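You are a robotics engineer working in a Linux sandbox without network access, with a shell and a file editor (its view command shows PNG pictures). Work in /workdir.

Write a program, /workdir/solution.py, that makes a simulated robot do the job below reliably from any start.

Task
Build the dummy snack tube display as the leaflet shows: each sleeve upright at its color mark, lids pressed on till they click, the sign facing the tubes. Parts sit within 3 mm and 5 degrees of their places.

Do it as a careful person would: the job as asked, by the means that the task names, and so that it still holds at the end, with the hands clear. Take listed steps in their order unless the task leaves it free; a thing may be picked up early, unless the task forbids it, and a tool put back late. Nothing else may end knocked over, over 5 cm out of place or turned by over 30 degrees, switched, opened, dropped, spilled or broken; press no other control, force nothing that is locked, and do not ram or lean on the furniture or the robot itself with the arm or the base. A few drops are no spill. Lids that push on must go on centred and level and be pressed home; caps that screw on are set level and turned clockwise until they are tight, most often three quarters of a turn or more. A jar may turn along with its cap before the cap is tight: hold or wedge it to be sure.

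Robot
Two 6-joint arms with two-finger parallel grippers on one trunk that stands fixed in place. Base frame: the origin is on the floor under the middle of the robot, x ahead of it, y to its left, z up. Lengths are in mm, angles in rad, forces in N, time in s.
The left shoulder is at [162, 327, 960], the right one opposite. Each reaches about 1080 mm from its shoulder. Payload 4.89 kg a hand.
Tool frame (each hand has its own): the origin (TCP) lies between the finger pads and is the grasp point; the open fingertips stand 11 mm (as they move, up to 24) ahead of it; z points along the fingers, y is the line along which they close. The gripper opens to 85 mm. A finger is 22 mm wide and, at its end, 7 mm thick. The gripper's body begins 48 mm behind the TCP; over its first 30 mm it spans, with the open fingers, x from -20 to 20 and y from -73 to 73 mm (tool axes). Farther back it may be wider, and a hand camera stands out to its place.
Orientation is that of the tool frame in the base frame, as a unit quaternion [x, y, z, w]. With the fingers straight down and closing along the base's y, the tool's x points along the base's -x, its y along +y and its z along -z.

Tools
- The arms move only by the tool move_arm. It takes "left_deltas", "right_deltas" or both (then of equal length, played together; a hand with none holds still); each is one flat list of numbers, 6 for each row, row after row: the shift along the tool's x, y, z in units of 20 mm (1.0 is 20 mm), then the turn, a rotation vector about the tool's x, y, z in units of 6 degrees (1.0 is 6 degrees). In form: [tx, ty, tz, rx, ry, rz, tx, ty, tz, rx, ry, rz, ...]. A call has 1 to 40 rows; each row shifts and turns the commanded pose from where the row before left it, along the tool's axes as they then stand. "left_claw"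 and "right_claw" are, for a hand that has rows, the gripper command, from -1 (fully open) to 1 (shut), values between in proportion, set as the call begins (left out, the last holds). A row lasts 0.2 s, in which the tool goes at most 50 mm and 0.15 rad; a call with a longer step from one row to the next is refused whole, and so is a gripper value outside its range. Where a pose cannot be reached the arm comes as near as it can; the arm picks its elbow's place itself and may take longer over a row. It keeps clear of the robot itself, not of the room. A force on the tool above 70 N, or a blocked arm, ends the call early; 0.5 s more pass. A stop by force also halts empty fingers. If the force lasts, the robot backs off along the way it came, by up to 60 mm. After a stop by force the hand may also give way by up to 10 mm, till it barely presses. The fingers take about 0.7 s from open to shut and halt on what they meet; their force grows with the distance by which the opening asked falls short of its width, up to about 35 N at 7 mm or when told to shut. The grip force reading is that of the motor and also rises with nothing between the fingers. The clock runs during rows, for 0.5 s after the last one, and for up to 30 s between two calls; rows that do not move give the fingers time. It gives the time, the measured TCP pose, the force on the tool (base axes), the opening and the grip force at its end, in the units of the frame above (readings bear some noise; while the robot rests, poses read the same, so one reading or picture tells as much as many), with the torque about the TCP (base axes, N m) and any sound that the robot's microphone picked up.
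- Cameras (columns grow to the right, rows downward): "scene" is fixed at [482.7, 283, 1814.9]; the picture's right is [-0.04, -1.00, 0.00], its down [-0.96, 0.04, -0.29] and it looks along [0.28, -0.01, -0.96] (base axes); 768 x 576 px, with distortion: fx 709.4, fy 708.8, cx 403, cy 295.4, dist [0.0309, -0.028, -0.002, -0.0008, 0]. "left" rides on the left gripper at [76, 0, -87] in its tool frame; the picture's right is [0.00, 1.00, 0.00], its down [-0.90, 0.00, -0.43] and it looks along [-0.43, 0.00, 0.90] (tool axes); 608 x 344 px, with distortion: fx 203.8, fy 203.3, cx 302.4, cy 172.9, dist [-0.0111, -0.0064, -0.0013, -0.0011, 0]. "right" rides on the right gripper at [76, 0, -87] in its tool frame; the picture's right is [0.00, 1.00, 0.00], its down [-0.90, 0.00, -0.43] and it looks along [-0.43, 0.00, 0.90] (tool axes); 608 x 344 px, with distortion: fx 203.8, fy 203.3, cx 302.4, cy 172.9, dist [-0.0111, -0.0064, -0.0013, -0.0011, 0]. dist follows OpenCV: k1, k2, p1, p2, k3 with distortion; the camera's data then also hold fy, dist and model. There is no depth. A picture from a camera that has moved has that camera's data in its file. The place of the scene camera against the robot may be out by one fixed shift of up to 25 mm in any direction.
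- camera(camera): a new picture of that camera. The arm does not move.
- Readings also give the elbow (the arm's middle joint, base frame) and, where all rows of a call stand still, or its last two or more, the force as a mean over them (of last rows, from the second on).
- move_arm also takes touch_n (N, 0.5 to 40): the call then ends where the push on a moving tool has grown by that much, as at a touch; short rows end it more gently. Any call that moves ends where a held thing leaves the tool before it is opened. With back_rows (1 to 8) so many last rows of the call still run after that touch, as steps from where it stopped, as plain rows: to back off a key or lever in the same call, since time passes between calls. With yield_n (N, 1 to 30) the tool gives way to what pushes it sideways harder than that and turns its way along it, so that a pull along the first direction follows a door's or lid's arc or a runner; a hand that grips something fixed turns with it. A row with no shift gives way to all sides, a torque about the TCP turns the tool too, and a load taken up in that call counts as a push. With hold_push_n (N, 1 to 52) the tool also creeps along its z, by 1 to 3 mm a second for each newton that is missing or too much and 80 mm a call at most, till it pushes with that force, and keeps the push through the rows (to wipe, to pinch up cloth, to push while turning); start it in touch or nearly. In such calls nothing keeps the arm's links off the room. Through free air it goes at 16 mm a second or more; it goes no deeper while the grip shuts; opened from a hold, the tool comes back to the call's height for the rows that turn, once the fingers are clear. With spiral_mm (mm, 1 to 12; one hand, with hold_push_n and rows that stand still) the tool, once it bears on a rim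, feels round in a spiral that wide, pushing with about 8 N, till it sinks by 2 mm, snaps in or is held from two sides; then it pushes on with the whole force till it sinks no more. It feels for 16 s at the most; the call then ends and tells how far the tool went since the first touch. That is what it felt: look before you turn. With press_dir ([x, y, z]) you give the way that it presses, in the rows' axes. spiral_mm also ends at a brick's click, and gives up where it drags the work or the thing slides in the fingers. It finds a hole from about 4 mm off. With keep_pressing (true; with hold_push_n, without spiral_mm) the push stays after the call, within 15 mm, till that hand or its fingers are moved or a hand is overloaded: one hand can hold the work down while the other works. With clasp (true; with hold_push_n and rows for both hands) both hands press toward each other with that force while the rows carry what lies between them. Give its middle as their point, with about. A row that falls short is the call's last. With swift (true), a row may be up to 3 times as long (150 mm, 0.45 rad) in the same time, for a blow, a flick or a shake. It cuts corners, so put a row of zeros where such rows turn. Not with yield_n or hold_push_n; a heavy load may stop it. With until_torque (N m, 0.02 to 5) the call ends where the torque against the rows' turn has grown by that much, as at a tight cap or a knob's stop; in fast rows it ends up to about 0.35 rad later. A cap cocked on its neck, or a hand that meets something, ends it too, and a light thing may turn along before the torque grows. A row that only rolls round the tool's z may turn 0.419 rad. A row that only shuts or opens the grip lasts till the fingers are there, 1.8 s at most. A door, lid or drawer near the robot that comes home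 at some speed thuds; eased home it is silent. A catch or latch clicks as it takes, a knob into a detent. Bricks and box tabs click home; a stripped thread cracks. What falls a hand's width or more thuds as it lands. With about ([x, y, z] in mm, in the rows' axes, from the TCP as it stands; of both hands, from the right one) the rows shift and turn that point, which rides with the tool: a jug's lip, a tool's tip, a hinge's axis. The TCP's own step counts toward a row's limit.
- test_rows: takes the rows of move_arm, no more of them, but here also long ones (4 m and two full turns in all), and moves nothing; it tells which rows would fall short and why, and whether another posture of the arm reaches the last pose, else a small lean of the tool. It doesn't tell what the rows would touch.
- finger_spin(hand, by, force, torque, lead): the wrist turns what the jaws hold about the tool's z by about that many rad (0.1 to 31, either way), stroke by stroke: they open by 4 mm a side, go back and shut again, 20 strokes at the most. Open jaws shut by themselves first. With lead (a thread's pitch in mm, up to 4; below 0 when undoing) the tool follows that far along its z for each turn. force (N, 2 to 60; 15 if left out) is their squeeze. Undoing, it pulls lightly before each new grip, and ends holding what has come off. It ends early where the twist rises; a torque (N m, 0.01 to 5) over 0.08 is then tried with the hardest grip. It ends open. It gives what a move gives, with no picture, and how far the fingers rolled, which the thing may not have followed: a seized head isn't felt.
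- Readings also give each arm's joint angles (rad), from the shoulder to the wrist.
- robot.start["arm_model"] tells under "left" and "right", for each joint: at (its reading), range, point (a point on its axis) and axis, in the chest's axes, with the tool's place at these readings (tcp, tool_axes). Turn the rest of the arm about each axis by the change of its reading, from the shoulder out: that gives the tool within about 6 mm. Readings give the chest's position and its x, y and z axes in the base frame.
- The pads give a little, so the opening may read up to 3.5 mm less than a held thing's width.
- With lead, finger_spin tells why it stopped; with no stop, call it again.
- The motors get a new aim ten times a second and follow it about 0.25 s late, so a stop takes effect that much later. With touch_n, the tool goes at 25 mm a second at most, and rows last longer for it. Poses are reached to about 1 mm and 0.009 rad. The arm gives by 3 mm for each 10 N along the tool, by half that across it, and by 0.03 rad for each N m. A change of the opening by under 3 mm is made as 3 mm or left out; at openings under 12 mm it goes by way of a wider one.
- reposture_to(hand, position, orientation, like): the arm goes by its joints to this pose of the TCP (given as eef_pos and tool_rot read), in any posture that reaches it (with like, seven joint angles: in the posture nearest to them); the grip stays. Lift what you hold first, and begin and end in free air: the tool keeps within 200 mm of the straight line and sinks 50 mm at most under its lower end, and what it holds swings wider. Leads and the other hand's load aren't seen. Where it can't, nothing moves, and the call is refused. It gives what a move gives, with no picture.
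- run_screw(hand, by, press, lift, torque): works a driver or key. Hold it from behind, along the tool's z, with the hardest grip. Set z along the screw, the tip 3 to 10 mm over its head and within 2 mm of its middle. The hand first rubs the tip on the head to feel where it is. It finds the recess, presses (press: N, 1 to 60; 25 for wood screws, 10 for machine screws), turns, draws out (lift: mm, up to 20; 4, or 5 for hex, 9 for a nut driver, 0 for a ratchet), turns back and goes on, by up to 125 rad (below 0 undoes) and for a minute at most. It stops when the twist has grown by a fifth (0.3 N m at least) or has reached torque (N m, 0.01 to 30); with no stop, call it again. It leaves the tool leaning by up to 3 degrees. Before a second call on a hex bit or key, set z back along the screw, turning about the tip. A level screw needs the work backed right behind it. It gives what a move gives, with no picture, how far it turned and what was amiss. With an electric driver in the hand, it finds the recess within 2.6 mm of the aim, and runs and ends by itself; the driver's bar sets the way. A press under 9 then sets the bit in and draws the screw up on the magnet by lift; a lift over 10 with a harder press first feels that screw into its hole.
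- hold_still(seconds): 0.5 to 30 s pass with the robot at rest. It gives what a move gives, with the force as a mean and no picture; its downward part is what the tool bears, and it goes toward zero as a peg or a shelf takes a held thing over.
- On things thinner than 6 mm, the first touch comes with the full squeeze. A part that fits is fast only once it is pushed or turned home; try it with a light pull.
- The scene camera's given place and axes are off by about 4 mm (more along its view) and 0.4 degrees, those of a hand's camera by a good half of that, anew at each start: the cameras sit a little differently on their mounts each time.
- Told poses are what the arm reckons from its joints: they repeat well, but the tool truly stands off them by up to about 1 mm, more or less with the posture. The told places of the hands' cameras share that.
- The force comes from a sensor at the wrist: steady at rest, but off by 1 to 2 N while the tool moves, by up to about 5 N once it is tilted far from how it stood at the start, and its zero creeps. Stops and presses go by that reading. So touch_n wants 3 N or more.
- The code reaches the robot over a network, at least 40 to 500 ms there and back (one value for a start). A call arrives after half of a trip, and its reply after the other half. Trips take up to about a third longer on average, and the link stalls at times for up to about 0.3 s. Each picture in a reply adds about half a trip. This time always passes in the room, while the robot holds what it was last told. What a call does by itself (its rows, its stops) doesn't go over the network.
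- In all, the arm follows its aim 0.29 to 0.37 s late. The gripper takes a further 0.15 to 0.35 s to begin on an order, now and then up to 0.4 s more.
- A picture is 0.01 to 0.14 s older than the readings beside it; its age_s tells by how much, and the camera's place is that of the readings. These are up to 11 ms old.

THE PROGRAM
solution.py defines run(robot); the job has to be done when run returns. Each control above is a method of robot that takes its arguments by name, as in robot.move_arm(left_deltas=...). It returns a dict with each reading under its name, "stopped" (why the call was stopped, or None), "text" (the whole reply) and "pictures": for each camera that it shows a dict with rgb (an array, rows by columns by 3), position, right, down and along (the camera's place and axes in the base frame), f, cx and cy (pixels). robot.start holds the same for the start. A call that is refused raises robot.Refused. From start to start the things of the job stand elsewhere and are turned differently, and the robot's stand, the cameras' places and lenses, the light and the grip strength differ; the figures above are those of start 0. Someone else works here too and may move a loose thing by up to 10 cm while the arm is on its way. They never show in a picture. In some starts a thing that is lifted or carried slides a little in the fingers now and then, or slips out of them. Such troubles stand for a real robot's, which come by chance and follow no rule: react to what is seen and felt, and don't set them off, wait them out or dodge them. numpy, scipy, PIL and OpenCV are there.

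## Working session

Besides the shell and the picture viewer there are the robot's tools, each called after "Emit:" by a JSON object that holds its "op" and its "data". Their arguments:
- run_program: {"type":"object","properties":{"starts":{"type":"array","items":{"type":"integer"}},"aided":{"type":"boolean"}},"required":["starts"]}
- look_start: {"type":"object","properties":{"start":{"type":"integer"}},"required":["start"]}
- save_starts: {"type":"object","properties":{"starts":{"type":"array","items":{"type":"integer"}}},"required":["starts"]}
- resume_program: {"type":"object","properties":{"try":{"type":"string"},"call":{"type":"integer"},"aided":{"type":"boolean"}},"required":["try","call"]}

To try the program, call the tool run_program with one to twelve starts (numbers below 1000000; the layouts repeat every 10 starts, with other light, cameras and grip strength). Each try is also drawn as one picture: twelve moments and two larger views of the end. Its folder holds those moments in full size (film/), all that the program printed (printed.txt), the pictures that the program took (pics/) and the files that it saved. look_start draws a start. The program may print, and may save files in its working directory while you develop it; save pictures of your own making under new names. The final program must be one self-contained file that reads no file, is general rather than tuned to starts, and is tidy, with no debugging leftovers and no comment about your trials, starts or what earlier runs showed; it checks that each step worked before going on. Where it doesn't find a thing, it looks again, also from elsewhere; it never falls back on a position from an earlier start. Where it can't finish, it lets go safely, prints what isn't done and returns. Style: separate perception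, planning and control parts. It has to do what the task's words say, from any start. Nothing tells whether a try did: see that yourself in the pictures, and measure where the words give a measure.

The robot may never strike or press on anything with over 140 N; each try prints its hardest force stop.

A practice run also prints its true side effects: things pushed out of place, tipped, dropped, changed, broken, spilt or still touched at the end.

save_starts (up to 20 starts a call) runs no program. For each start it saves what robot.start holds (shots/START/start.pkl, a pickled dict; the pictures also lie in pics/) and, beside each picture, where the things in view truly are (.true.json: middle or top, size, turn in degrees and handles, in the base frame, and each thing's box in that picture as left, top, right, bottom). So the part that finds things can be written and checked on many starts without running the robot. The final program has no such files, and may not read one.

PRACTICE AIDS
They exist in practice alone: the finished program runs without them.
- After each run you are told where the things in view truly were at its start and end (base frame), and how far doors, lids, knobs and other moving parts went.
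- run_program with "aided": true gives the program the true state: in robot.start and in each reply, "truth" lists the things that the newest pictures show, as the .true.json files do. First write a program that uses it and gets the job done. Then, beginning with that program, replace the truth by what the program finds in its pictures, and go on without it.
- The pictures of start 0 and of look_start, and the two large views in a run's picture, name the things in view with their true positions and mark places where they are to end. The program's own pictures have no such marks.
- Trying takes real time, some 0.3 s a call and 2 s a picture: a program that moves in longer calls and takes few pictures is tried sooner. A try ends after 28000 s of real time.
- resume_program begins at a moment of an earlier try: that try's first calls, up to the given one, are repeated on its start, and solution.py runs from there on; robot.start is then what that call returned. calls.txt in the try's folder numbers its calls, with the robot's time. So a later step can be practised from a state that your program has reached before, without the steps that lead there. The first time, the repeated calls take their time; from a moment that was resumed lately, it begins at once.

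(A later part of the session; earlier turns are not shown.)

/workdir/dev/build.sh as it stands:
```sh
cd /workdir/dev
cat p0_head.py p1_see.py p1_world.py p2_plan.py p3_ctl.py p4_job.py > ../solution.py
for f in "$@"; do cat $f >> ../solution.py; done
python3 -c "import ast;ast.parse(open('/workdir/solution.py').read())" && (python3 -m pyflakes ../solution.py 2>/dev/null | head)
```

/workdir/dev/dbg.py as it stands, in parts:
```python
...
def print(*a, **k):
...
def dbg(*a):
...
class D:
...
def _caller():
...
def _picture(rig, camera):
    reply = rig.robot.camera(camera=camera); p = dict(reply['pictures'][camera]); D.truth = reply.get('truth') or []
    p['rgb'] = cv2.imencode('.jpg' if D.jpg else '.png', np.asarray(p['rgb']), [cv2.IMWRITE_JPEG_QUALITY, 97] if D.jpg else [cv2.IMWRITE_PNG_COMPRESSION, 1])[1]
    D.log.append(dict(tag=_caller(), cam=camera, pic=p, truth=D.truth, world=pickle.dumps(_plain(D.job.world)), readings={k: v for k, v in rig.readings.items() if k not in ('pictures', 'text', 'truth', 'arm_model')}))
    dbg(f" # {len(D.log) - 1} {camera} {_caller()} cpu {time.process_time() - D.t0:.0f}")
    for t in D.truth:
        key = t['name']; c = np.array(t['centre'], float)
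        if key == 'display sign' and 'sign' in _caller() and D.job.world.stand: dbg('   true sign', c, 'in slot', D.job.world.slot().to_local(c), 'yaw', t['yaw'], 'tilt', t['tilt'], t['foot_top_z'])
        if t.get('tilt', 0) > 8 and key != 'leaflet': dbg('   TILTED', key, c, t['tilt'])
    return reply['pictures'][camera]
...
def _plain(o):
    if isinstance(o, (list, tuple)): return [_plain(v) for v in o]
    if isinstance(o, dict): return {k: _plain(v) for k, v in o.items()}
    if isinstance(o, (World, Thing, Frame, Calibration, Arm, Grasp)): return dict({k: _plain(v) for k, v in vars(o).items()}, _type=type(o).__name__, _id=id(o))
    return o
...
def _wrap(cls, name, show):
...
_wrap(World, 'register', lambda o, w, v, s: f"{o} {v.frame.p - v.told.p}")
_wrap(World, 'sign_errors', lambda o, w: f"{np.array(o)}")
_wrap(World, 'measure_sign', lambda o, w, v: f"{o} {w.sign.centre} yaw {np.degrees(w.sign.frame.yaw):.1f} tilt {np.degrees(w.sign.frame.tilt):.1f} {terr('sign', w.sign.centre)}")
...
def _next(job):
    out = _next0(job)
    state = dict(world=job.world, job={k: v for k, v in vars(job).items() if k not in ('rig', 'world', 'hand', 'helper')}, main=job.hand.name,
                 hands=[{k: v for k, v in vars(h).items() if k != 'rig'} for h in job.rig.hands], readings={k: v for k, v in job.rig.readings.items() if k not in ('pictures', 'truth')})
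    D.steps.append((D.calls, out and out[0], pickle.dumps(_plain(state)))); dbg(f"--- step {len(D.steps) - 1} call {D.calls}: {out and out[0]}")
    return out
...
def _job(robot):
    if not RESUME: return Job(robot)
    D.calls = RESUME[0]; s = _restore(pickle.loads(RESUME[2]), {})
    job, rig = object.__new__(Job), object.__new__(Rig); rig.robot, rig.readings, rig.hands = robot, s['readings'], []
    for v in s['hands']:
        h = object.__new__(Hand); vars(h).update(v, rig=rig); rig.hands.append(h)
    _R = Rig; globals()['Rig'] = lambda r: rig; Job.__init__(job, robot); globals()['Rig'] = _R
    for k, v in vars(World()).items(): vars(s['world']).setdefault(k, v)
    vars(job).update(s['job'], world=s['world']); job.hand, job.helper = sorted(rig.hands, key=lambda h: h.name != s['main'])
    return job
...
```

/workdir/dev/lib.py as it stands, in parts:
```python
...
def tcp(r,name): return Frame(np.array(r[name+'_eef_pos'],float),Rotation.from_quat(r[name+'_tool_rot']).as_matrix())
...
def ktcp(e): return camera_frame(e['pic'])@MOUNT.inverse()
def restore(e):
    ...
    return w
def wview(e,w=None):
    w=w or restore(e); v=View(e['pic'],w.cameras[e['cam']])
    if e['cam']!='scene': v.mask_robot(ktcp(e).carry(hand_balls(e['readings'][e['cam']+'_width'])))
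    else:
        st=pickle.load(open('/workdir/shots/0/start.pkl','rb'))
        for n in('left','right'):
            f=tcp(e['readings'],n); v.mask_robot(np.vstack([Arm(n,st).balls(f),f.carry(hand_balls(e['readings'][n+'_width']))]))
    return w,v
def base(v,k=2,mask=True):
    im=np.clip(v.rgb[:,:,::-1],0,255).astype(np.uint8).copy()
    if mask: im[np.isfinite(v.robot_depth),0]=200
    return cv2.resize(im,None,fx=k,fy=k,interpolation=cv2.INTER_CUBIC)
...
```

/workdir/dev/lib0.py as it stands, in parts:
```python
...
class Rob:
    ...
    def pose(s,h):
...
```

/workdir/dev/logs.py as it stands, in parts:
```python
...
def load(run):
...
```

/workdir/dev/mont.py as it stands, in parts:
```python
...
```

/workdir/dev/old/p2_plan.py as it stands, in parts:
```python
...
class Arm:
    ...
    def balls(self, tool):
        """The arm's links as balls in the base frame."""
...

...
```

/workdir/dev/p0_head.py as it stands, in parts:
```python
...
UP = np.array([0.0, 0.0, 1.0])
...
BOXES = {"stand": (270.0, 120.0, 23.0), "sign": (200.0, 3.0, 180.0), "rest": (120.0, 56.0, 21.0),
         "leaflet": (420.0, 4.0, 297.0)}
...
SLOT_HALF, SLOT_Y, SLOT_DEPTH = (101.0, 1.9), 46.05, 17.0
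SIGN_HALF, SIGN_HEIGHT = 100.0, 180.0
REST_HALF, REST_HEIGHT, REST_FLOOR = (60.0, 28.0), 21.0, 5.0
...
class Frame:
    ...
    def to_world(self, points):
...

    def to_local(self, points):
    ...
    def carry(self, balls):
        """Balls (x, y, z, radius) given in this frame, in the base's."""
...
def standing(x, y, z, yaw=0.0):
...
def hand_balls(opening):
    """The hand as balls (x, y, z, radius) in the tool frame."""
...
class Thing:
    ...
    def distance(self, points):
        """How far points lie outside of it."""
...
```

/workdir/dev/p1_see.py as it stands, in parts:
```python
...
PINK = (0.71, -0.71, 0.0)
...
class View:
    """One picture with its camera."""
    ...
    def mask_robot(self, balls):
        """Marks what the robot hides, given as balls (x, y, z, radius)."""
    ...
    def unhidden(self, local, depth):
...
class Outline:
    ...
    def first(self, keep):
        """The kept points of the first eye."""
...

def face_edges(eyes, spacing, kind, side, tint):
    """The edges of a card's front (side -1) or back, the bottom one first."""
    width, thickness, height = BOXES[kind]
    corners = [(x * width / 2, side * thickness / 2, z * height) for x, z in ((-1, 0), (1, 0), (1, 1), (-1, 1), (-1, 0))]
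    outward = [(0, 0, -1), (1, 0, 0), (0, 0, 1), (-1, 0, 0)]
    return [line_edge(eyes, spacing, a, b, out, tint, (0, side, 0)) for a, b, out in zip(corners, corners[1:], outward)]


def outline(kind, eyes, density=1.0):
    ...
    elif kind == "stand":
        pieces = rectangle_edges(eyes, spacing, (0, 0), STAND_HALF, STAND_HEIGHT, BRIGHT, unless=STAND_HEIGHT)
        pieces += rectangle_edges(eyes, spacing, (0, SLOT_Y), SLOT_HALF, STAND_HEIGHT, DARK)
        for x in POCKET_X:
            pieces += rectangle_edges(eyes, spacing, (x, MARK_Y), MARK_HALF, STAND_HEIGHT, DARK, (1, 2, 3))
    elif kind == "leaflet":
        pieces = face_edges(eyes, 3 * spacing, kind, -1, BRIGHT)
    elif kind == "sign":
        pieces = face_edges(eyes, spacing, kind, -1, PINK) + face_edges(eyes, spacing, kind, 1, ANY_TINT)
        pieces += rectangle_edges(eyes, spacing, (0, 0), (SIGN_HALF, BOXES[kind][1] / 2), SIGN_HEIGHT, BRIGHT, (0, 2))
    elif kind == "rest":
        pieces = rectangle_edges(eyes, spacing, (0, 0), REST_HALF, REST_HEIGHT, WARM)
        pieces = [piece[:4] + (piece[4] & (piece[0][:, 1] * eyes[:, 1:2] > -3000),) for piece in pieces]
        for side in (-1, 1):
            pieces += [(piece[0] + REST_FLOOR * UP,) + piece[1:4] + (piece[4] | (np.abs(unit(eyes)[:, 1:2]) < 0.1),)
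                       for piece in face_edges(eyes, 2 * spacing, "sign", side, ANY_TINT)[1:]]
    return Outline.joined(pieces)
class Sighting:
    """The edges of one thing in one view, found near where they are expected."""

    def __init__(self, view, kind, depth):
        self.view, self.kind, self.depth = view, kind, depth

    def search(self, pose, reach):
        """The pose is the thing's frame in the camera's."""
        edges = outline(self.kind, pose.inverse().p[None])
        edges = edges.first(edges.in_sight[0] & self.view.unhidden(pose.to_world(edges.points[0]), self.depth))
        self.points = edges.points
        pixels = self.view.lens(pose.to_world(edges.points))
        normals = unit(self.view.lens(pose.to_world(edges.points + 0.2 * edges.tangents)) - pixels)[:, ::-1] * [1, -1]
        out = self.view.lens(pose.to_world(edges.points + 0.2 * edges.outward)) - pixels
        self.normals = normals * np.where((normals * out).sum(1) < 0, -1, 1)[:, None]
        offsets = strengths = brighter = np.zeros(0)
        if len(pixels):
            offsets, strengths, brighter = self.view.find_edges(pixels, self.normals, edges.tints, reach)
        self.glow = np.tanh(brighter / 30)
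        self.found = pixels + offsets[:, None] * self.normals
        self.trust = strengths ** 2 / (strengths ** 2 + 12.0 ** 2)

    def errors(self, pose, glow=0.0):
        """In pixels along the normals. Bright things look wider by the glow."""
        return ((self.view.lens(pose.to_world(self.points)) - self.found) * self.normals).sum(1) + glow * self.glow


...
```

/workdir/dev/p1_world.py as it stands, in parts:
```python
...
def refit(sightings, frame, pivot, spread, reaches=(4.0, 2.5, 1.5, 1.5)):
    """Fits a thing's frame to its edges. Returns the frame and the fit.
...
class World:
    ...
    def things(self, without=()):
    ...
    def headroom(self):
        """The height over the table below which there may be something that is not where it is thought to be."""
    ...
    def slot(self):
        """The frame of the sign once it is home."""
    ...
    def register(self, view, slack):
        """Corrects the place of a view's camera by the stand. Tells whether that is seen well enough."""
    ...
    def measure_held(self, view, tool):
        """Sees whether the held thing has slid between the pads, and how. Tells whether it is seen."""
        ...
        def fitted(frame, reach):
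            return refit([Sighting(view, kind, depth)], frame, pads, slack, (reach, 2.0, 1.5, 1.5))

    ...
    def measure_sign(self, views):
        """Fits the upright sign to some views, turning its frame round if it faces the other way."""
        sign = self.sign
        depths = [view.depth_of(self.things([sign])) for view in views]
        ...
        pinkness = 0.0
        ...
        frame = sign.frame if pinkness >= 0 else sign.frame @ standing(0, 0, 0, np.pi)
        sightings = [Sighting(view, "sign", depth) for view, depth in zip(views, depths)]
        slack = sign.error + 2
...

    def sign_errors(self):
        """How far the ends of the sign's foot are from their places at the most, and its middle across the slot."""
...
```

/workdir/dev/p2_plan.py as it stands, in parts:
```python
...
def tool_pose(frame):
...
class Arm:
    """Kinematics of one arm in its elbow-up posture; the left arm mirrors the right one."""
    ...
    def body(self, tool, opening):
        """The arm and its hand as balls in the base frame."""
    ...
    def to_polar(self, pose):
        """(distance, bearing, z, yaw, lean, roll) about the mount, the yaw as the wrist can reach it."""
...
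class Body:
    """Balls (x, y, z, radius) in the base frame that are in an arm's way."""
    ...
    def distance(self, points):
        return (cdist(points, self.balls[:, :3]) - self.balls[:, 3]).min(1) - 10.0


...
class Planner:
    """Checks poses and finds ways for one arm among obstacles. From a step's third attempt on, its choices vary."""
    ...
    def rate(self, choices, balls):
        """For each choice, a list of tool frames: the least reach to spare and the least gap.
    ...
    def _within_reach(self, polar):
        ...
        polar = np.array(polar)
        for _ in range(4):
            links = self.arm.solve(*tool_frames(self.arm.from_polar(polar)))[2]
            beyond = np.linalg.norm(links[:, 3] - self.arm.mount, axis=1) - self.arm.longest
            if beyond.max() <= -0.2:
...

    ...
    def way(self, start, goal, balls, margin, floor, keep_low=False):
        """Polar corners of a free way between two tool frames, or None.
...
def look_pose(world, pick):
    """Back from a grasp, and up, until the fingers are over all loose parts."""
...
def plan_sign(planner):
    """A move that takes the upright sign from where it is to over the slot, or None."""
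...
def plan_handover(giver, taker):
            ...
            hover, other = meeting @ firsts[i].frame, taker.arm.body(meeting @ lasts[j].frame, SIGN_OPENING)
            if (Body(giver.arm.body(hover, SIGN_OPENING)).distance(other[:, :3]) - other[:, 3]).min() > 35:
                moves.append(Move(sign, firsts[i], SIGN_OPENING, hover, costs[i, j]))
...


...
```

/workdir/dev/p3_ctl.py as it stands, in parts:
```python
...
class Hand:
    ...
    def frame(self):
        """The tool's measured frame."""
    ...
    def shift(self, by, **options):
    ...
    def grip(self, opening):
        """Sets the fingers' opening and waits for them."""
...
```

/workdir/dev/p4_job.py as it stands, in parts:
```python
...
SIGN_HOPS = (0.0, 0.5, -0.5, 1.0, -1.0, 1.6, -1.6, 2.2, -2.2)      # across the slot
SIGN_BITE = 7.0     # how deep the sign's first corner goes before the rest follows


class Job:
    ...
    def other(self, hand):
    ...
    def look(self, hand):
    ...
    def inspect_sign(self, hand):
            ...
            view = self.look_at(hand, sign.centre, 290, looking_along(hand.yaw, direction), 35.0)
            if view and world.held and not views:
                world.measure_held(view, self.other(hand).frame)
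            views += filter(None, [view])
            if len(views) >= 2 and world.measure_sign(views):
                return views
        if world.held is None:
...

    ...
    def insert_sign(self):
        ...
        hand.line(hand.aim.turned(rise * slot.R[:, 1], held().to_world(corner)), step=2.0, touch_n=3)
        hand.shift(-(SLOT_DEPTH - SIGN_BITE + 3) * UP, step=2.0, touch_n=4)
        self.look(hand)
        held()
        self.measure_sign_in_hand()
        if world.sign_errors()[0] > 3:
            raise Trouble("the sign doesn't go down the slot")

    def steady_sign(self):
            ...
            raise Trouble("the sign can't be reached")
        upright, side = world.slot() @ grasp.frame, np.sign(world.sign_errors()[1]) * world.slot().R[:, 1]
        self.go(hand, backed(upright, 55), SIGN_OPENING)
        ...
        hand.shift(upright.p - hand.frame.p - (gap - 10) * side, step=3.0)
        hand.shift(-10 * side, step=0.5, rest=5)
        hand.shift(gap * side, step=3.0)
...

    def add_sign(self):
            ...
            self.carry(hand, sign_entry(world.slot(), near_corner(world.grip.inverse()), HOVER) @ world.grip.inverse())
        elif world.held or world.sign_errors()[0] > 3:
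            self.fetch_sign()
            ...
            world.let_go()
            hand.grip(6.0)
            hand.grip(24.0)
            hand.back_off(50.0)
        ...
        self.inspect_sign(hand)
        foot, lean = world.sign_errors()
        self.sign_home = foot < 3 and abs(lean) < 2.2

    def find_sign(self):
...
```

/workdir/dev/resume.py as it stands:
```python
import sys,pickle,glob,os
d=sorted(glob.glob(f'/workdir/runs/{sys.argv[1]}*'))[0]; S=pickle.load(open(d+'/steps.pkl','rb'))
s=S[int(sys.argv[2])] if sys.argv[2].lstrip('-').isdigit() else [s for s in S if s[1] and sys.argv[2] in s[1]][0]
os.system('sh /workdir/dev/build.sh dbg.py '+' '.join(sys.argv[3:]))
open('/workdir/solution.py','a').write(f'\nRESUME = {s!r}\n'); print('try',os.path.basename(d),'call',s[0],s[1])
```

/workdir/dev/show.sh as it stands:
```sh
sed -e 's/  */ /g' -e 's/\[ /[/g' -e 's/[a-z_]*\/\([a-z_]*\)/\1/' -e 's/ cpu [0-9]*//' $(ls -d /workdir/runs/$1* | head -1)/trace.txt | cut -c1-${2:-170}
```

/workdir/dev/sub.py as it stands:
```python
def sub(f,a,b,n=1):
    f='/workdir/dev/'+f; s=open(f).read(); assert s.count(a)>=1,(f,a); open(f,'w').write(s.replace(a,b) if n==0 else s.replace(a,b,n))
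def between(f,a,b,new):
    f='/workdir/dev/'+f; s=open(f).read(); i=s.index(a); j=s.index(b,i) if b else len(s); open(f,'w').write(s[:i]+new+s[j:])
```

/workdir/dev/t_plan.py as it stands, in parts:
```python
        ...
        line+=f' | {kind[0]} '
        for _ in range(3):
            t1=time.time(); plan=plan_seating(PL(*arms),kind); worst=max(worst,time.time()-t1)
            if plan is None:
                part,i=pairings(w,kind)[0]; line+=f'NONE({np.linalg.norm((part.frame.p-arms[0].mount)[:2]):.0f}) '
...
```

View /workdir/tmp/m.png

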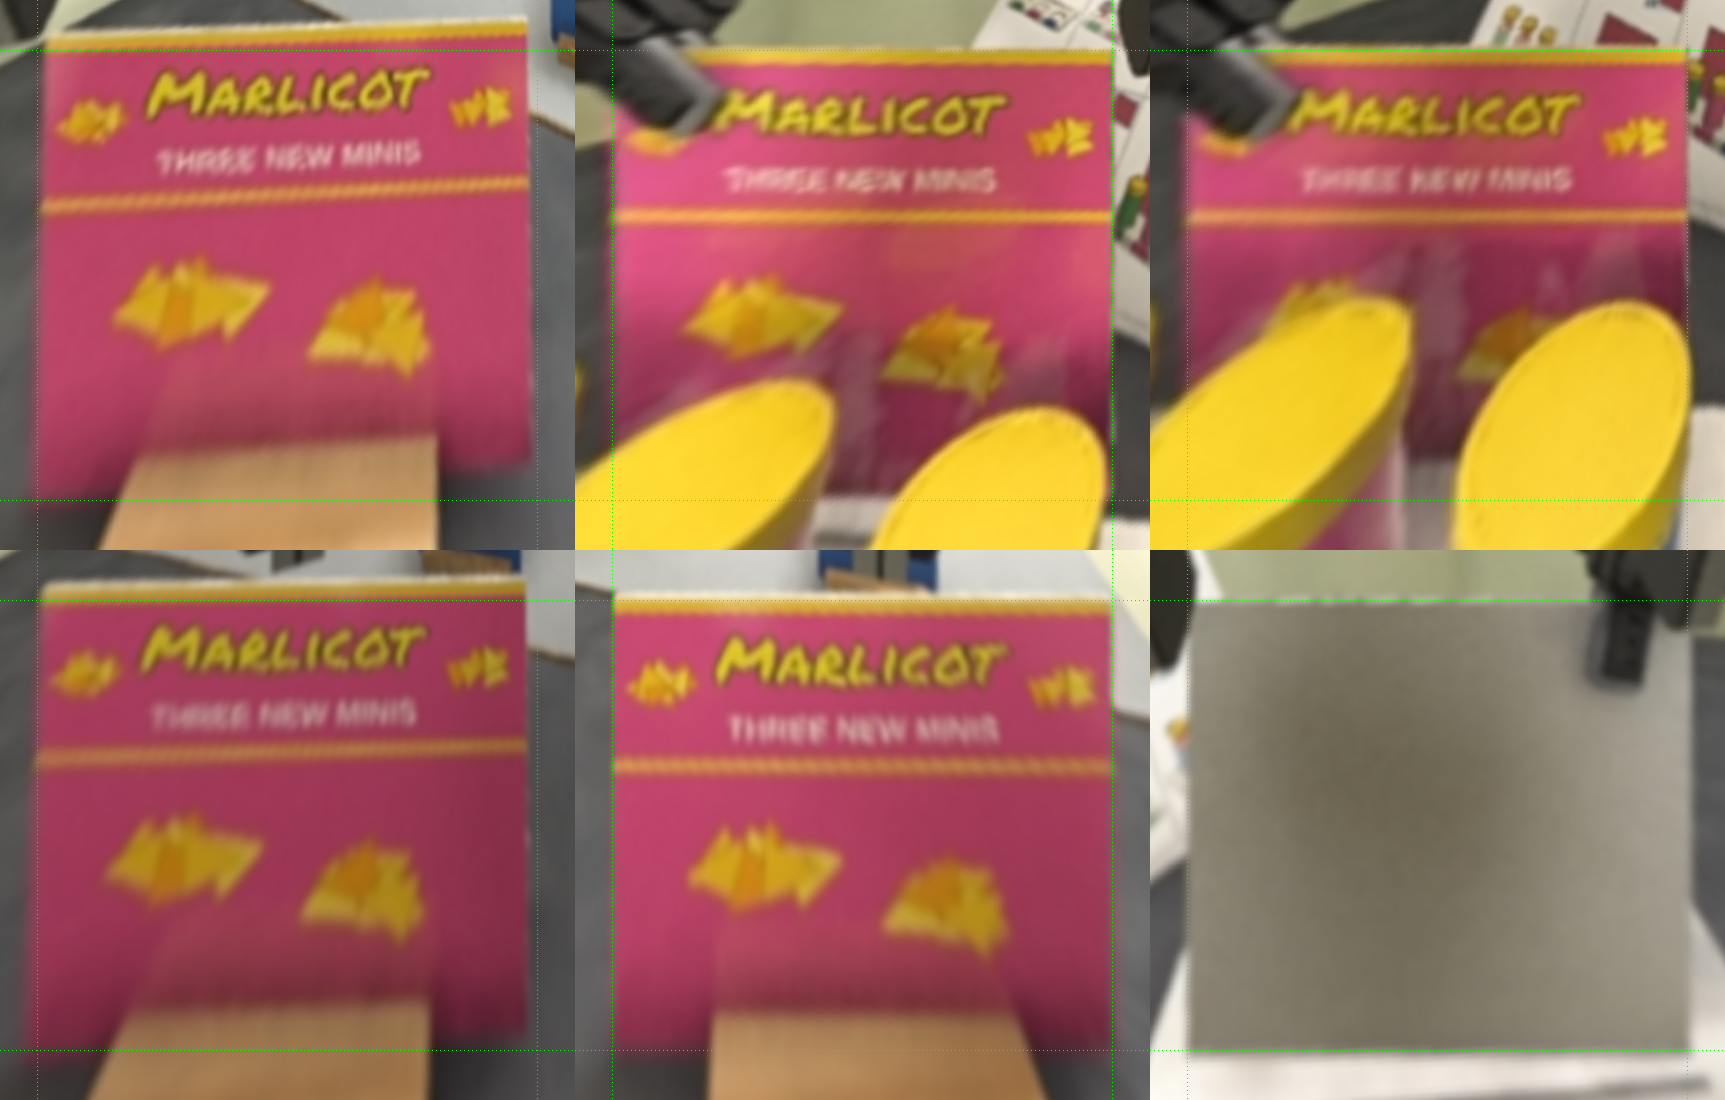

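```bash
cd /workdir/dev && python3 - <<'EOF'
from sub import *
sub('p0_head.py','SIGN_HALF, SIGN_HEIGHT = 100.0, 180.0','SIGN_HALF, SIGN_HEIGHT, SIGN_STRIPE = 100.0, 180.0, 6.0')
sub('p1_see.py','''def face_edges(eyes, spacing, kind, side, tint):
    """The edges of a card's front (side -1) or back, the bottom one first."""
    width, thickness, height = BOXES[kind]
''','''def face_edges(eyes, spacing, kind, side, tint, stripe=0.0):
    """The edges of a card's front (side -1) or back below a stripe along its top, the bottom one first."""
    width, thickness, height = np.array(BOXES[kind]) - stripe * UP
''')
sub('p1_see.py','face_edges(eyes, spacing, kind, -1, PINK)','face_edges(eyes, spacing, kind, -1, PINK, SIGN_STRIPE)')
sub('p1_see.py','''    """The edges of one thing in one view, found near where they are expected."""

    def __init__(self, view, kind, depth):
        self.view, self.kind, self.depth = view, kind, depth
''','''    """The edges of one thing in one view, found near where they are expected, but for those that are in a socket."""

    def __init__(self, view, kind, depth, socket=None):
        self.view, self.kind, self.depth, self.socket = view, kind, depth, socket
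''')
sub('p1_see.py','''        edges = edges.first(edges.in_sight[0] & self.view.unhidden(pose.to_world(edges.points[0]), self.depth))
''','''        local = pose.to_world(edges.points[0])
        sunk = self.socket is not None and self.socket.distance(self.view.frame.to_world(local)) < 1
        edges = edges.first(edges.in_sight[0] & self.view.unhidden(local, self.depth) & np.logical_not(sunk))
''')
sub('p1_world.py','Sighting(view, "sign", depth) for','Sighting(view, "sign", depth, self.stand) for')
sub('p1_world.py','refit([Sighting(view, kind, depth)], frame, pads,','refit([Sighting(view, kind, depth, self.stand)], frame, pads,')
between('lib.py','def wview(','def base(','''_st=pickle.load(open('/workdir/shots/0/start.pkl','rb')); ARMS={n:Arm(n,_st) for n in('left','right')}
def wview(e,w=None):
    w=w or restore(e); v=View(e['pic'],w.cameras[e['cam']]); r=e['readings']
    v.mask_robot(np.vstack([ktcp(e).carry(hand_balls(r[n+'_width'])) if n==e['cam'] else ARMS[n].body(tcp(r,n),r[n+'_width']) for n in ARMS]))
    return w,v
def tsign(e):
    t=[t for t in e['truth'] if t['name']=='display sign']
    return t and t[0]
''')
EOF
cat > /tmp/t.py <<'EOF'
exec(open('/workdir/dev/lib.py').read())
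L=load('018_start24')
for i in (100,101,104):
    r=L[i]['readings']; A,B=(ARMS[n].body(tcp(r,n),r[n+'_width']) for n in ARMS)
    d=cdist(A[:,:3],B[:,:3])-A[:,3:]-B[:,3]; a,b=np.unravel_index(d.argmin(),d.shape); print(i,d.min(),a,b,A[a],B[b],r['right_elbow'],B[35],r['left_elbow'],A[35])
for run in ('018_start24','018_start25'):
  L=load(run)
  for i in range(len(L)-2):
    if 'inspect_sign' in L[i]['tag'] and 'inspect_sign' in L[i+1]['tag'] and 'inspect_sign' not in L[i-1]['tag']:
        w=restore(L[i]); vs=[wview(L[k],w)[1] for k in (i,i+1)]; o=w.measure_sign(vs); t=tsign(L[i+1])
        print(run,i,o,w.sign.centre-t['centre'],np.degrees(w.sign.frame.tilt).round(1),t['tilt'],np.array(w.sign_errors()))
EOF
python3 /tmp/t.py; sh show.sh 018_start25 200 | sed -n '/setting up the sign/,$p' | grep -v 'look_at' | tail -48
```

```text
100 53.169416770146995 109 10 [ 550.14  -29.06 1112.15   22.  ] [ 675.77  -30.83 1176.51   66.  ] [362.1, -291.9, 1231.1] [ 364.69 -299.01 1230.7    75.  ] [188.9, 288.1, 1342.9] [ 193.76  292.89 1343.09   75.  ]
101 54.900918853443955 109 10 [ 550.35  -29.69 1108.05   22.  ] [ 675.78  -30.65 1176.51   66.  ] [362.1, -291.9, 1231.1] [ 364.75 -298.91 1230.6    75.  ] [191.0, 285.9, 1341.8] [ 195.58  291.11 1341.85   75.  ]
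104 45.57268276612645 109 109 [ 600.34    5.41 1055.34   22.  ] [ 686.6     5.42 1031.2    22.  ] [361.0, -293.1, 1231.0] [ 364.41 -299.43 1231.21   75.  ] [243.1, 289.0, 1320.9] [ 246.98  294.51 1320.71   75.  ]
018_start24 95 True [-0.49  0.9   0.35] 1.9 2 [ 499.69 -141.4 ]
018_start24 100 False [ 0.59  1.65 -0.18] 0.3 0 [ 387.77 -295.71]
018_start24 112 True [ 0.84 -0.46 -0.72] 2.6 3 [0.82 4.27]
018_start25 108 True [-1.37 -2.15  1.02] 2.0 2 [404.8  333.43]
018_start25 119 True [-1.05 -1.78  0.18] 1.8 2 [201.07  -1.98]
 true sign [801. 291. 836.] in slot [0.8 -4. 89.1] yaw 148.0 tilt 2 [746.0, 926.0]
 . 732.0 grip_sign l n2 p[862. 256.2 916.5] e[-0.3 -0.6 0.4] r[-2 0 -3] F[-0.2 0.1 0.3] T[-2 -1 0] w40.0 
 . 734.3 grip_sign l n3 open=0 p[862.4 256.7 916.4] e[0.1 -0.1 0.3] r[9 -7 0] F[0.6 2.2 0.2] T[32 -27 8] w3.3 
 # 125 left grip_sign
 true sign [801. 291. 836.] in slot [0.8 -4. 89.1] yaw 148.0 tilt 3 [746.0, 926.0]
 . 736.7 carry l n5 p[861.7 256.1 945.2] e[-0.3 -0.7 -0.3] r[-4 -1 -3] F[0. 0.1 -0.6] T[-6 -2 -2] w3.0 
 . 738.4 carry l n4 p[866.5 244.8 948.4] e[-0.1 -0.5 -0.4] r[-1 -3 -1] F[-0.3 0.3 -0.4] T[-8 -8 -1] w3.0 
 true sign [802. 286. 875.] in slot [-2.7 -0.3 128.1] yaw 148.0 tilt 5 [776.0, 973.0]
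 register True [0.1 2.1 -1. ]
 measure_held True SLID [-0.2 2.2 -2.1] 0.3 err[1.2 1.1 -0.3] tilt 5
 # 127 left line_up_sign
 true sign [802. 286. 875.] in slot [-2.7 -0.3 128.1] yaw 148.0 tilt 5 [776.0, 973.0]
 measure_stand True [823.5 326.8 740.9] 148.05 err[-0.5 -0.2 1.4] tilt 0
 . 748.8 line_up_sign l n4 p[865.7 246.2 939.5] e[0.2 -0. 0.3] r[-1 -2 0] F[0. -0.1 -0.1] T[-3 -5 0] w3.0 
 # 128 left line_up_sign
 true sign [801. 288. 865.] in slot [-1.5 -1.3 118.1] yaw 148.0 tilt 5 [767.0, 964.0]
 measure_stand True [823.6 326.3 740.9] 148.03 err[-0.4 -0.7 1.4] tilt 0
 . 750.8 line_up_sign l n3 p[865.7 246.4 939.3] e[0.1 0.7 0.1] r[-1 -2 0] F[0.3 0.1 -0.2] T[-6 -1 1] w3.0 
 # 129 left line_up_sign
 true sign [801. 288. 865.] in slot [-1.1 -1.6 118.1] yaw 148.0 tilt 5 [767.0, 964.0]
 measure_stand True [823.6 326.3 740.9] 148.03 err[-0.4 -0.7 1.4] tilt 0
 . 752.8 line_up_sign l n3 p[865.8 245.1 938.9] e[0.1 -0.6 -0.3] r[-1 -1 0] F[0. -0.1 -0.1] T[-3 -5 1] w3.0 
 # 130 left line_up_sign
 true sign [801. 287. 865.] in slot [-1.6 -0.8 118.1] yaw 148.0 tilt 5 [767.0, 964.0]
 measure_stand True [823.4 326.5 740.8] 147.94 err[-0.6 -0.5 1.3] tilt 0
 . 756.1 insert_sign l n10 touch=3 p[865.8 245.6 929.2] e[0.5 -0.2 0.2] r[-1 -1 0] F[0.2 0.5 -0.3] T[-10 -3 1] w3.0 
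 # 131 left insert_sign
 true sign [801. 287. 855.] in slot [-2. -0.7 108.2] yaw 148.0 tilt 5 [757.0, 954.0]
 . 758.1 insert_sign l n3 touch=3 p[870.7 241.6 929.2] e[-0. -0.7 0.1] r[1 -2 0] F[-0.1 0.7 -0.6] T[-2 -16 1] w3.0 
 . 761.0 insert_sign l n10 touch=3 p[858. 249.8 927.3] e[0.3 -0.7 0.3] r[2 3 1] F[0.9 0.4 -0.3] T[5 2 0] w3.0 
 . 763.4 insert_sign l n7 touch=4 p[858.3 249.9 916.6] e[0.6 -0.6 2.6] r[2 3 1] F[0.7 0.6 0.6] T[0 2 2] w3.0 TOUCH 
 # 132 left insert_sign
 true sign [799. 288. 836.] in slot [0.2 -0.5 89.2] yaw 148.0 tilt 0 [746.0, 927.0]
 true sign [799. 288. 836.] in slot [0.2 -0.5 89.2] yaw 148.0 tilt 0 [746.0, 927.0]
 register True [-1.3 0.4 0.3]
 measure_held True SLID [0.1 1.3 1.4] 0.3 err[0.6 -0.2 -0.7] tilt 0
 sign_errors [1.7 -0.7]
 . 770.9 add_sign l n3 open=6 p[857.1 249.5 916.4] e[-1.2 -0.3 -0.3] r[1 1 1] F[0.7 0.3 0.4] T[-4 11 0] w5.9 
 . 772.8 add_sign l n3 open=24 p[857.1 249.5 916.4] e[-1.2 -0.3 -0.3] r[1 1 1] F[0.7 0.2 0.2] T[-2 11 0] w24.1 
 . 774.8 add_sign l n6 p[857.3 249.5 966.6] e[-0.8 -0.4 -0.1] r[1 1 1] F[0.8 -0.1 0. ] T[0 12 -2] w24.1 
 . 782.5 park r n34 open=85 p[370.4 -633.1 1098.2] e[-3.2 1.5 -1.8] r[6 -2 -1] F[-0.5 -0.9 0.8] T[15 -6 -2] w85.1 
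 true sign [799. 287. 836.] in slot [-0.3 0.3 89.2] yaw 148.0 tilt 1 [746.0, 926.0]
 true sign [799. 287. 836.] in slot [-0.3 0.3 89.2] yaw 148.0 tilt 1 [746.0, 926.0]
 measure_sign True [797.8 285.7 835.7] yaw 148.0 tilt 0.9 err[-1.2 -1.3 -0.3] tilt 1
 sign_errors [1.3 2.1]
--- step 25 call 352: None
 . 795.8 park l n24 open=85 p[373.2 633.9 1098.6] e[-0.4 -0.6 -1.4] r[-6 0 4] F[0.3 -0.3 -0.1] w85.1 
!! The display is built.
```

```bash
cd /workdir/dev && python3 - <<'EOF'
from sub import *
sub('p2_plan.py','''        return (cdist(points, self.balls[:, :3]) - self.balls[:, 3]).min(1) - 10.0''','''        """With some room to spare, as the robot keeps its arms well apart."""
        return (cdist(points, self.balls[:, :3]) - 1.4 * self.balls[:, 3]).min(1) - 5.0''')
sub('p2_plan.py',"other[:, 3]).min() > 35:","1.4 * other[:, 3]).min() > 25:")
between('p1_world.py','    def sign_errors',None,'''    def sign_is_in_slot(self):
        ends = np.array([[-SIGN_HALF, 0, 0], [SIGN_HALF, 0, 0]])
        return (np.abs(self.slot().to_local(self.sign.frame.to_world(ends)) - ends) < (3.5, 5.0, 3.5)).all()

    def sign_lean(self):
        """How far the middle of the sign in its slot is off toward the stand's back."""
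        return self.slot().to_local(self.sign.frame.to_world(SIGN_HEIGHT * UP))[1] / 2
''')
sub('p4_job.py','if world.sign_errors()[0] > 3:\n            raise','if not world.sign_is_in_slot():\n            raise')
sub('p4_job.py','np.sign(world.sign_errors()[1])','np.sign(world.sign_lean())')
sub('p4_job.py','elif world.held or world.sign_errors()[0] > 3:','elif world.held or not world.sign_is_in_slot():')
sub('p4_job.py','''        foot, lean = world.sign_errors()
        self.sign_home = foot < 3 and abs(lean) < 2.2
''','''        self.sign_home = world.sign_is_in_slot() and abs(world.sign_lean()) < 2.2
''')
sub('p4_job.py','''            hand.grip(6.0)
''','')
sub('p4_job.py','''        hand.shift(-(SLOT_DEPTH - SIGN_BITE + 3) * UP, step=2.0, touch_n=4)
''','''        hand.shift(SIGN_BACKING * slot.R[:, 1], step=1.0)
        hand.shift(-(SLOT_DEPTH - SIGN_BITE + 3) * UP, step=2.0, touch_n=4)
''')
sub('p4_job.py','''before the rest follows
''','''before the rest follows
SIGN_BACKING = 2.0  # against the slot's back wall, along which it stands upright in spite of the play
''')
sub('p4_job.py','''        hand.shift(-10 * side, step=0.5, rest=5)''','''        hand.shift(-(10 + SIGN_BACKING) * side, step=0.5, rest=5)''')
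sub('p4_job.py','''            if view and world.held and not views:
                world.measure_held(view, self.other(hand).frame)
''','''            if view and world.held and not views:
                world.measure_held(view, self.other(hand).frame)
            if view and world.sign_is_in_slot():
                world.register(view, 1.5)
''')
sub('p4_job.py','''        for _ in range(4):
            view = self.look(hand)
            sign.frame''','''        for _ in range(3):
            view = self.look(hand)
            sign.frame''')
sub('dbg.py','''_wrap(World, 'sign_errors', lambda o, w: f"{np.array(o)}")''','''_wrap(World, 'sign_lean', lambda o, w: f"{o:.1f} foot {w.slot().to_local(w.sign.frame.p)}")''')
between('dbg.py',"        if key == 'display sign'","        if t.get('tilt'","""        if key == 'display sign' and 'sign' in _caller() and (st := [s for s in D.truth if s['name'] == 'display stand']):
            q = standing(*st[0]['centre'], np.radians(st[0]['yaw'])).to_local(c) - [0, SLOT_Y, 85]
            if np.abs(q).max() < 50: dbg('   true sign in slot', q, 'tilt', t['tilt'])
""")
EOF
python3 resume.py 018_start24 'the sign'
```

```text
try 018_start24 call 242 setting up the sign
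```

Emit:
{"op": "resume_program", "data": {"try": "018_start24", "call": 242, "aided": true}}

```text
start 24: the program ran to its end; ended at 484 s after 1 calls; force stops 0; side effects: none; picture: runs/019_start24/film.png
truly, at the start (base frame, mm): display stand middle [848.0, 307.0, 751.0], turned -68.0 degrees; ballast weight middle [649.0, 112.0, 754.0], turned -71.0 degrees; wooden core middle [666.0, 577.0, 781.0], turned 133.0 degrees; green sleeve middle [863.0, 606.0, 783.0], turned 169.0 degrees; ballast weight middle [671.0, 280.0, 754.0], turned 72.0 degrees; wooden core middle [687.0, 427.0, 781.0], turned -167.0 degrees; pink sleeve middle [969.0, 566.0, 783.0], turned 15.0 degrees; ballast weight middle [992.0, 1.0, 754.0], turned -50.0 degrees; wooden core middle [884.0, 501.0, 781.0], turned 166.0 degrees; blue sleeve middle [694.0, 665.0, 783.0], turned -46.0 degrees; display sign middle [916.0, -116.0, 835.0], turned -150.0 degrees; tube lid middle [768.0, 102.0, 747.0], turned -73.0 degrees; tube lid middle [707.0, -15.0, 747.0], turned 174.0 degrees; tube lid middle [892.0, 9.0, 747.0], turned 164.0 degrees
truly, at the end (base frame, mm): display stand middle [848.0, 307.0, 751.0], turned -68.0 degrees; ballast weight middle [867.0, 220.0, 772.0], turned -71.0 degrees; wooden core middle [868.0, 220.0, 808.0], turned 143.0 degrees; green sleeve middle [803.0, 381.0, 810.0], turned 168.0 degrees; ballast weight middle [835.0, 302.0, 772.0], turned 72.0 degrees; wooden core middle [835.0, 302.0, 808.0], turned -167.0 degrees; pink sleeve middle [835.0, 302.0, 810.0], turned 5.0 degrees; ballast weight middle [802.0, 382.0, 772.0], turned -50.0 degrees; wooden core middle [803.0, 382.0, 808.0], turned -176.0 degrees; blue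 sleeve middle [868.0, 220.0, 810.0], turned -46.0 degrees; display sign middle [916.0, -116.0, 835.0], turned -150.0 degrees; tube lid middle [836.0, 301.0, 849.0], turned -73.0 degrees; tube lid middle [803.0, 381.0, 848.0], turned 174.0 degrees; tube lid middle [868.0, 220.0, 848.0], turned 163.0 degrees
Traceback (most recent call last):
  File "solution.py", line 2635, in run
    D.job.run()
    ~~~~~~~~~^^
  File "solution.py", line 2506, in run
    self.try_step(*step)
    ~~~~~~~~~~~~~^^^^^^^
  File "solution.py", line 2490, in try_step
    action()
    ~~~~~~^^
  File "solution.py", line 2432, in add_sign
    self.fetch_sign()
    ~~~~~~~~~~~~~~~^^
  File "solution.py", line 2331, in fetch_sign
    self.park(hand)
    ~~~~~~~~~^^^^^^
  File "solution.py", line 2000, in park
    self.go(hand, goal, 85.0)
    ~~~~~~~^^^^^^^^^^^^^^^^^^
  File "solution.py", line 1994, in go
    if not self.travel(hand, goal, opening) and not self.travel(hand, goal, opening, margin=9.0):
           ~~~~~~~~~~~^^^^^^^^^^^^^^^^^^^^^
  File "solution.py", line 1990, in travel
    hand.follow(planner.frames_along(way, 38.0), rest=2, opening=opening)
    ~~~~~~~~~~~^^^^^^^^^^^^^^^^^^^^^^^^^^^^^^^^^^^^^^^^^^^^^^^^^^^^^^^^^^
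  File "solution.py", line 1891, in follow
    stopped = self._call(rows[first:first + 40], **options)
  File "solution.py", line 2533, in _call
    out = _call0(h, rows, **options); r = h.rig.readings
  File "solution.py", line 1871, in _call
    self.rig.move(**options)
    ~~~~~~~~~~~~~^^^^^^^^^^^
  File "solution.py", line 1937, in move
    self.snaps += any("heard" in line and ("snap" in line or "click" in line)
    ^^^^^^^^^^
AttributeError: 'Rig' object has no attribute 'snaps'

t=484 cpu=0 pics=0
```

```bash
cd /workdir/dev && python3 - <<'EOF'
from sub import *
sub('dbg.py',"rig.robot, rig.readings, rig.hands = robot, s['readings'], []","rig.robot, rig.readings, rig.hands, rig.snaps = robot, s['readings'], [], s.get('snaps', s['job']['snaps_before'])")
sub('dbg.py',"main=job.hand.name,","main=job.hand.name, snaps=job.rig.snaps,")
sub('dbg.py',"    if isinstance(o, (list, tuple)): return [_plain(v) for v in o]","    if isinstance(o, (list, tuple)): return [_plain(v) for v in o]")
EOF
python3 resume.py 018_start24 'the sign'
```

```text
try 018_start24 call 242 setting up the sign
```

Emit:
{"op": "resume_program", "data": {"try": "018_start24", "call": 242, "aided": true}}

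```text
start 24: the program ran to its end; ended at 647 s after 65 calls; force stops 0; side effects: none; picture: runs/020_start24/film.png
truly, at the start (base frame, mm): display stand middle [848.0, 307.0, 751.0], turned -68.0 degrees; ballast weight middle [649.0, 112.0, 754.0], turned -71.0 degrees; wooden core middle [666.0, 577.0, 781.0], turned 133.0 degrees; green sleeve middle [863.0, 606.0, 783.0], turned 169.0 degrees; ballast weight middle [671.0, 280.0, 754.0], turned 72.0 degrees; wooden core middle [687.0, 427.0, 781.0], turned -167.0 degrees; pink sleeve middle [969.0, 566.0, 783.0], turned 15.0 degrees; ballast weight middle [992.0, 1.0, 754.0], turned -50.0 degrees; wooden core middle [884.0, 501.0, 781.0], turned 166.0 degrees; blue sleeve middle [694.0, 665.0, 783.0], turned -46.0 degrees; display sign middle [916.0, -116.0, 835.0], turned -150.0 degrees; tube lid middle [768.0, 102.0, 747.0], turned -73.0 degrees; tube lid middle [707.0, -15.0, 747.0], turned 174.0 degrees; tube lid middle [892.0, 9.0, 747.0], turned 164.0 degrees
truly, at the end (base frame, mm): display stand middle [848.0, 307.0, 751.0], turned -68.0 degrees; ballast weight middle [867.0, 220.0, 772.0], turned -71.0 degrees; green sleeve middle [803.0, 381.0, 810.0], turned 168.0 degrees; ballast weight middle [835.0, 302.0, 772.0], turned 72.0 degrees; pink sleeve middle [836.0, 302.0, 810.0], turned 5.0 degrees; ballast weight middle [802.0, 382.0, 772.0], turned -50.0 degrees; blue sleeve middle [868.0, 221.0, 810.0], turned -46.0 degrees; display sign middle [892.0, 325.0, 836.0], turned -68.0 degrees; tube lid middle [836.0, 301.0, 849.0], turned -73.0 degrees; tube lid middle [803.0, 381.0, 848.0], turned 174.0 degrees; tube lid middle [868.0, 221.0, 848.0], turned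 163.0 degrees
setting up the sign: there is no free way
setting up the sign: there is no free way
setting up the sign: there is no free way
The display is built.
t=647 cpu=34 pics=24
```

```bash
cd /workdir/dev && sh show.sh 020 200 | grep -v '^ #' | cut -c1-150 | tail -62
```

```text
 measure_held True same err[-0.2 0.2 0.5] tilt 0
 . 536.2 look_at l n5 p[536. 35. 956.6] e[-0.4 -0.8 0.1] r[-3 1 -2] F[-0.3 0.1 1.1] T[1 7 1] w84.8 
 measure_sign True [699. 7. 853.9] yaw -80.2 tilt 0.4 err[-0. -0. -0.1] tilt 0
!! setting up the sign: there is no free way
--- step 3 call 264: getting clear
--- step 4 call 264: setting up the sign
 . 543.9 look_at l n5 p[537. -21.2 955.7] e[0.5 0.5 -0.1] r[6 0 7] F[0. -0.3 1.1] T[-3 9 5] w84.8 
 measure_held True same err[-0.3 0.3 0.4] tilt 0
 . 545.6 look_at l n4 p[533.4 7.2 956.3] e[-0.5 -0. -0.1] r[1 6 -1] F[-0.1 -0.4 1.2] T[2 8 7] w84.8 
 measure_sign True [698.7 7.1 853.6] yaw -80.3 tilt 0.4 err[-0.3 0.1 0.6] tilt 0
!! setting up the sign: there is no free way
--- step 5 call 268: getting clear
--- step 6 call 268: setting up the sign
 . 553.0 look_at l n3 p[534.4 7.2 955.7] e[0.5 0.2 0.1] r[2 4 -1] F[-0.4 -0.3 1.1] T[1 6 5] w84.8 
 measure_held True same err[-0.3 0.4 1.3] tilt 0
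 . 554.6 look_at l n3 p[534. 6.9 955.6] e[0.2 -0.4 -0.7] r[2 4 -1] F[-0.4 -0.1 0.8] T[-1 1 3] w84.8 
 measure_sign True [698.8 7. 853.6] yaw -80.3 tilt 0.4 err[-0.2 -0. 0.6] tilt 0
 . 569.5 grip_sign l n40 open=40 p[655.2 160. 952. ] e[-23.3 36.6 -16.7] r[-14 -3 -362] F[-0.4 2.6 -1.4] T[-35 1 13] w39.7 
 . 571.3 grip_sign l n5 open=40 p[677.7 124.1 968. ] e[-0.8 0.7 -0.7] r[-1 -4 -1] F[-0.5 1.2 -0.7] T[-15 -5 6] w39.7 
 measure_sign True [698.7 6.9 853.7] yaw -80.2 tilt 0.5 err[-0.3 -0.1 0.7] tilt 0
 . 574.8 grip_sign l n4 touch=6 p[685.7 81.7 933.2] e[0.2 -0.3 0.1] r[-3 -2 -1] F[-0.3 2.5 -1.3] T[-33 -6 4] w39.7 
 . 576.3 grip_sign l n2 p[685.5 81.9 933.3] e[-0. -0.1 0.2] r[-3 -2 -1] F[-0.4 2.4 -1. ] T[-28 -7 5] w39.7 
 . 578.5 grip_sign l n3 open=0 p[685.5 81.9 933.3] e[-0. -0.1 0.2] r[-5 -2 -3] F[-0.4 2.4 -1.1] T[-30 -4 4] w2.9 
 . 580.7 release r n3 open=15 p[710.5 -62.3 935.8] e[0.1 0.1 0.1] r[4 -1 -1] F[0.8 -0.1 -1. ] T[1 12 -1] w14.7 
 . 582.7 release r n6 p[710.6 -62.4 995.9] e[0.2 0. 0.2] r[4 -1 -1] F[0.4 -0.8 -1.1] T[11 7 -3] w14.7 
 . 588.7 park r n26 open=85 p[373.7 -633.9 1099.5] e[0.1 0.6 -0.6] r[-3 -4 -3] F[0.8 -0.3 -0.7] T[7 12 -1] w84.8 
 . 590.8 carry l n3 p[685.6 81.6 953.8] e[0. -0.3 0.5] r[0 -2 1] F[-0.5 1.5 -2. ] T[-20 -7 6] w2.9 
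 . 598.0 carry l n32 p[857.9 403.4 942. ] e[-1. 0.2 -1. ] r[-1 4 1] F[-0.1 1.2 -1.4] T[-9 -4 1] w2.9 
 . 606.6 look_at r n39 p[819.1 198.8 1008.2] e[0.3 0. -1.4] r[0 4 -3] F[-0.5 1.3 -0.1] T[-19 -3 -9] w84.8 
 true sign in slot [-2.3 -0.9 34. ] tilt 5
 register True [-0.2 -1.6 -1.9]
 measure_held True SLID [0.2 -0.3 1.3] 0.2 err[0.3 -0.4 -0.7] tilt 5
 true sign in slot [-2.3 -0.9 34. ] tilt 5
 measure_stand True [848.4 306.7 738.8] -67.94 err[0.4 -0.3 -0.7] tilt 0
 . 608.6 line_up_sign l n4 p[859.3 405.1 936. ] e[0.4 0.6 0. ] r[-2 2 0] F[-0.5 1.8 -1.1] T[-11 -5 2] w2.9 
 true sign in slot [-3.7 0.8 28. ] tilt 5
 measure_stand True [848.3 306.6 738.8] -67.90 err[0.3 -0.4 -0.7] tilt 0
 . 611.6 insert_sign l n10 touch=3 p[858.9 405.2 926.5] e[-0.1 0.8 0.4] r[-2 2 0] F[0.1 1.5 -1.5] T[-14 -2 -2] w2.9 
 true sign in slot [-3.7 0.8 18. ] tilt 5
 . 613.4 insert_sign l n4 touch=3 p[856.9 409.9 926. ] e[0.1 -0.7 -0. ] r[-6 -1 1] F[0.4 0.8 -1.3] T[-33 -9 -5] w2.9 
 . 616.2 insert_sign l n10 touch=3 p[863.3 394.7 924.5] e[0.3 -0.7 -0.2] r[-1 -2 0] F[0.4 0.6 -1.9] T[-39 -11 -3] w2.9 
 . 617.4 insert_sign l n2 p[864.7 395.3 924.6] e[-0.2 -0.8 -0.1] r[-3 3 1] F[-1. 0.6 -1.4] T[-37 2 2] w3.2 
 . 619.6 insert_sign l n7 touch=4 p[864.5 396.1 915.4] e[-0.4 -0. 3.7] r[-6 2 0] F[-0.8 0.4 1. ] T[-28 9 -1] w3.2 TOUCH 
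 true sign in slot [-0.6 0.6 0. ] tilt 1
 . 621.2 look_at r n3 p[819.3 198.6 1009.7] e[0.4 -0.3 0.1] r[0 2 -5] F[-0.7 1.2 -0.3] T[-17 -6 -10] w84.8 
 true sign in slot [-0.2 1.5 0. ] tilt 1
 register True [0.4 -1.6 -1.8]
 measure_held True same err[0.6 -0.8 -0.3] tilt 1
 . 623.2 add_sign l n3 open=24 p[864.2 395.7 915.7] e[0. -0.2 0.2] r[1 -2 1] F[0. 0.8 -0.1] T[-4 -2 1] w24.0 
 . 625.2 add_sign l n6 p[850.2 430.4 948. ] e[0.2 -0.8 0.1] r[1 -2 1] F[0.1 1.3 -0.7] T[-15 -4 -3] w24.0 
 . 633.8 park r n39 open=85 p[373.4 -632.4 1104.1] e[-0.2 2.2 4. ] r[1 9 2] F[1.1 -0.9 -0.2] T[15 17 -2] w84.8 
 . 638.6 look_at l n20 p[824.5 241.5 997.6] e[0.6 -0.9 0.1] r[-2 -1 2] F[0.2 -0.8 1.5] T[-2 8 7] w24.0 
 true sign in slot [-0.2 1.5 0. ] tilt 1
 register True [0.4 2.4 -2. ]
 . 641.3 look_at l n8 p[821.6 311.6 1015.5] e[0.4 0. 0. ] r[-4 1 6] F[-0.6 -0.8 0.3] T[9 -10 3] w24.0 
 true sign in slot [-0.2 1.5 0. ] tilt 1
 register True [1.3 1.7 -2.3]
 measure_sign True [892.6 325.2 835.2] yaw -67.9 tilt 0.7 err[0.6 0.2 -0.8] tilt 1
 sign_lean 1.5 foot [-0.7 0.9 0.4]
--- step 7 call 306: None
 . 646.6 park l n21 open=85 p[373.4 634.2 1100.4] e[-0.2 -0.4 0.3] r[0 -2 -2] F[0.6 0.2 0.7] w85.1 
!! The display is built.
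```

```bash
cd /workdir/dev && cat >> lib.py <<'EOF'
def step_state(run,k):
    S=pickle.load(open(sorted(glob.glob(f'/workdir/runs/{run}*'))[0]+'/steps.pkl','rb')); memo={}
    def go(o):
        if isinstance(o,list): return [go(v) for v in o]
        if isinstance(o,dict) and '_type' in o:
            if o['_id'] in memo: return memo[o['_id']]
            x=memo[o['_id']]=object.__new__(globals()[o['_type']])
            for k,v in o.items():
                if k[0]!='_': object.__setattr__(x,k,go(v))
            return x
        return {k:go(v) for k,v in o.items()} if isinstance(o,dict) else o
    return go(pickle.loads(S[k][2]))
def step_planner(s,name,attempt=0):
    w=s['world']; o=[n for n in ARMS if n!=name][0]; r=s['readings']
    return Planner(ARMS[name],w,w.things()+[Body(ARMS[o].body(tcp(r,o),r[o+'_width']))]+[w.held]*(w.holder==o),attempt)
EOF
cat > /tmp/t.py <<'EOF'
exec(open('/workdir/dev/lib.py').read())
s=step_state('020',2); w=s['world']; P=step_planner(s,'left'); m=plan_sign(P); a=tcp(s['readings'],'left'); b=look_pose(w,m.pick)
balls=np.vstack([hand_balls(85),hand_balls(40)])
print(m.cost,P.arm.to_polar(tool_pose(a)),P.arm.to_polar(tool_pose(b)),b.p,P.rate([[a],[b],[m.pick]],balls),P.rate([[a],[b],[m.pick]],hand_balls(40)))
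import time
_c=cheapest_route
def cheapest_route(p,c,f):
    t=time.time(); o=_c(p,c,f); print(len(p),o and len(o),time.time()-t); return o
for mg in (20,9): print(P.way(a,b,balls,mg,w.headroom()))
EOF
python3 /tmp/t.py
```

```text
25.436766039204922 [611.67  -0.68 955.8   -3.3   -1.     0.01] [685.78  -0.45 968.86   1.74  -0.87  -0.  ] [678.62 123.31 968.86] (array([43.46, 48.1 , 52.7 ]), array([45.  , 20.97, 16.07])) (array([43.46, 48.1 , 52.7 ]), array([45.  , 20.97, 16.07]))
182 None 1.9753141403198242
None
195 None 2.6151676177978516
None
```

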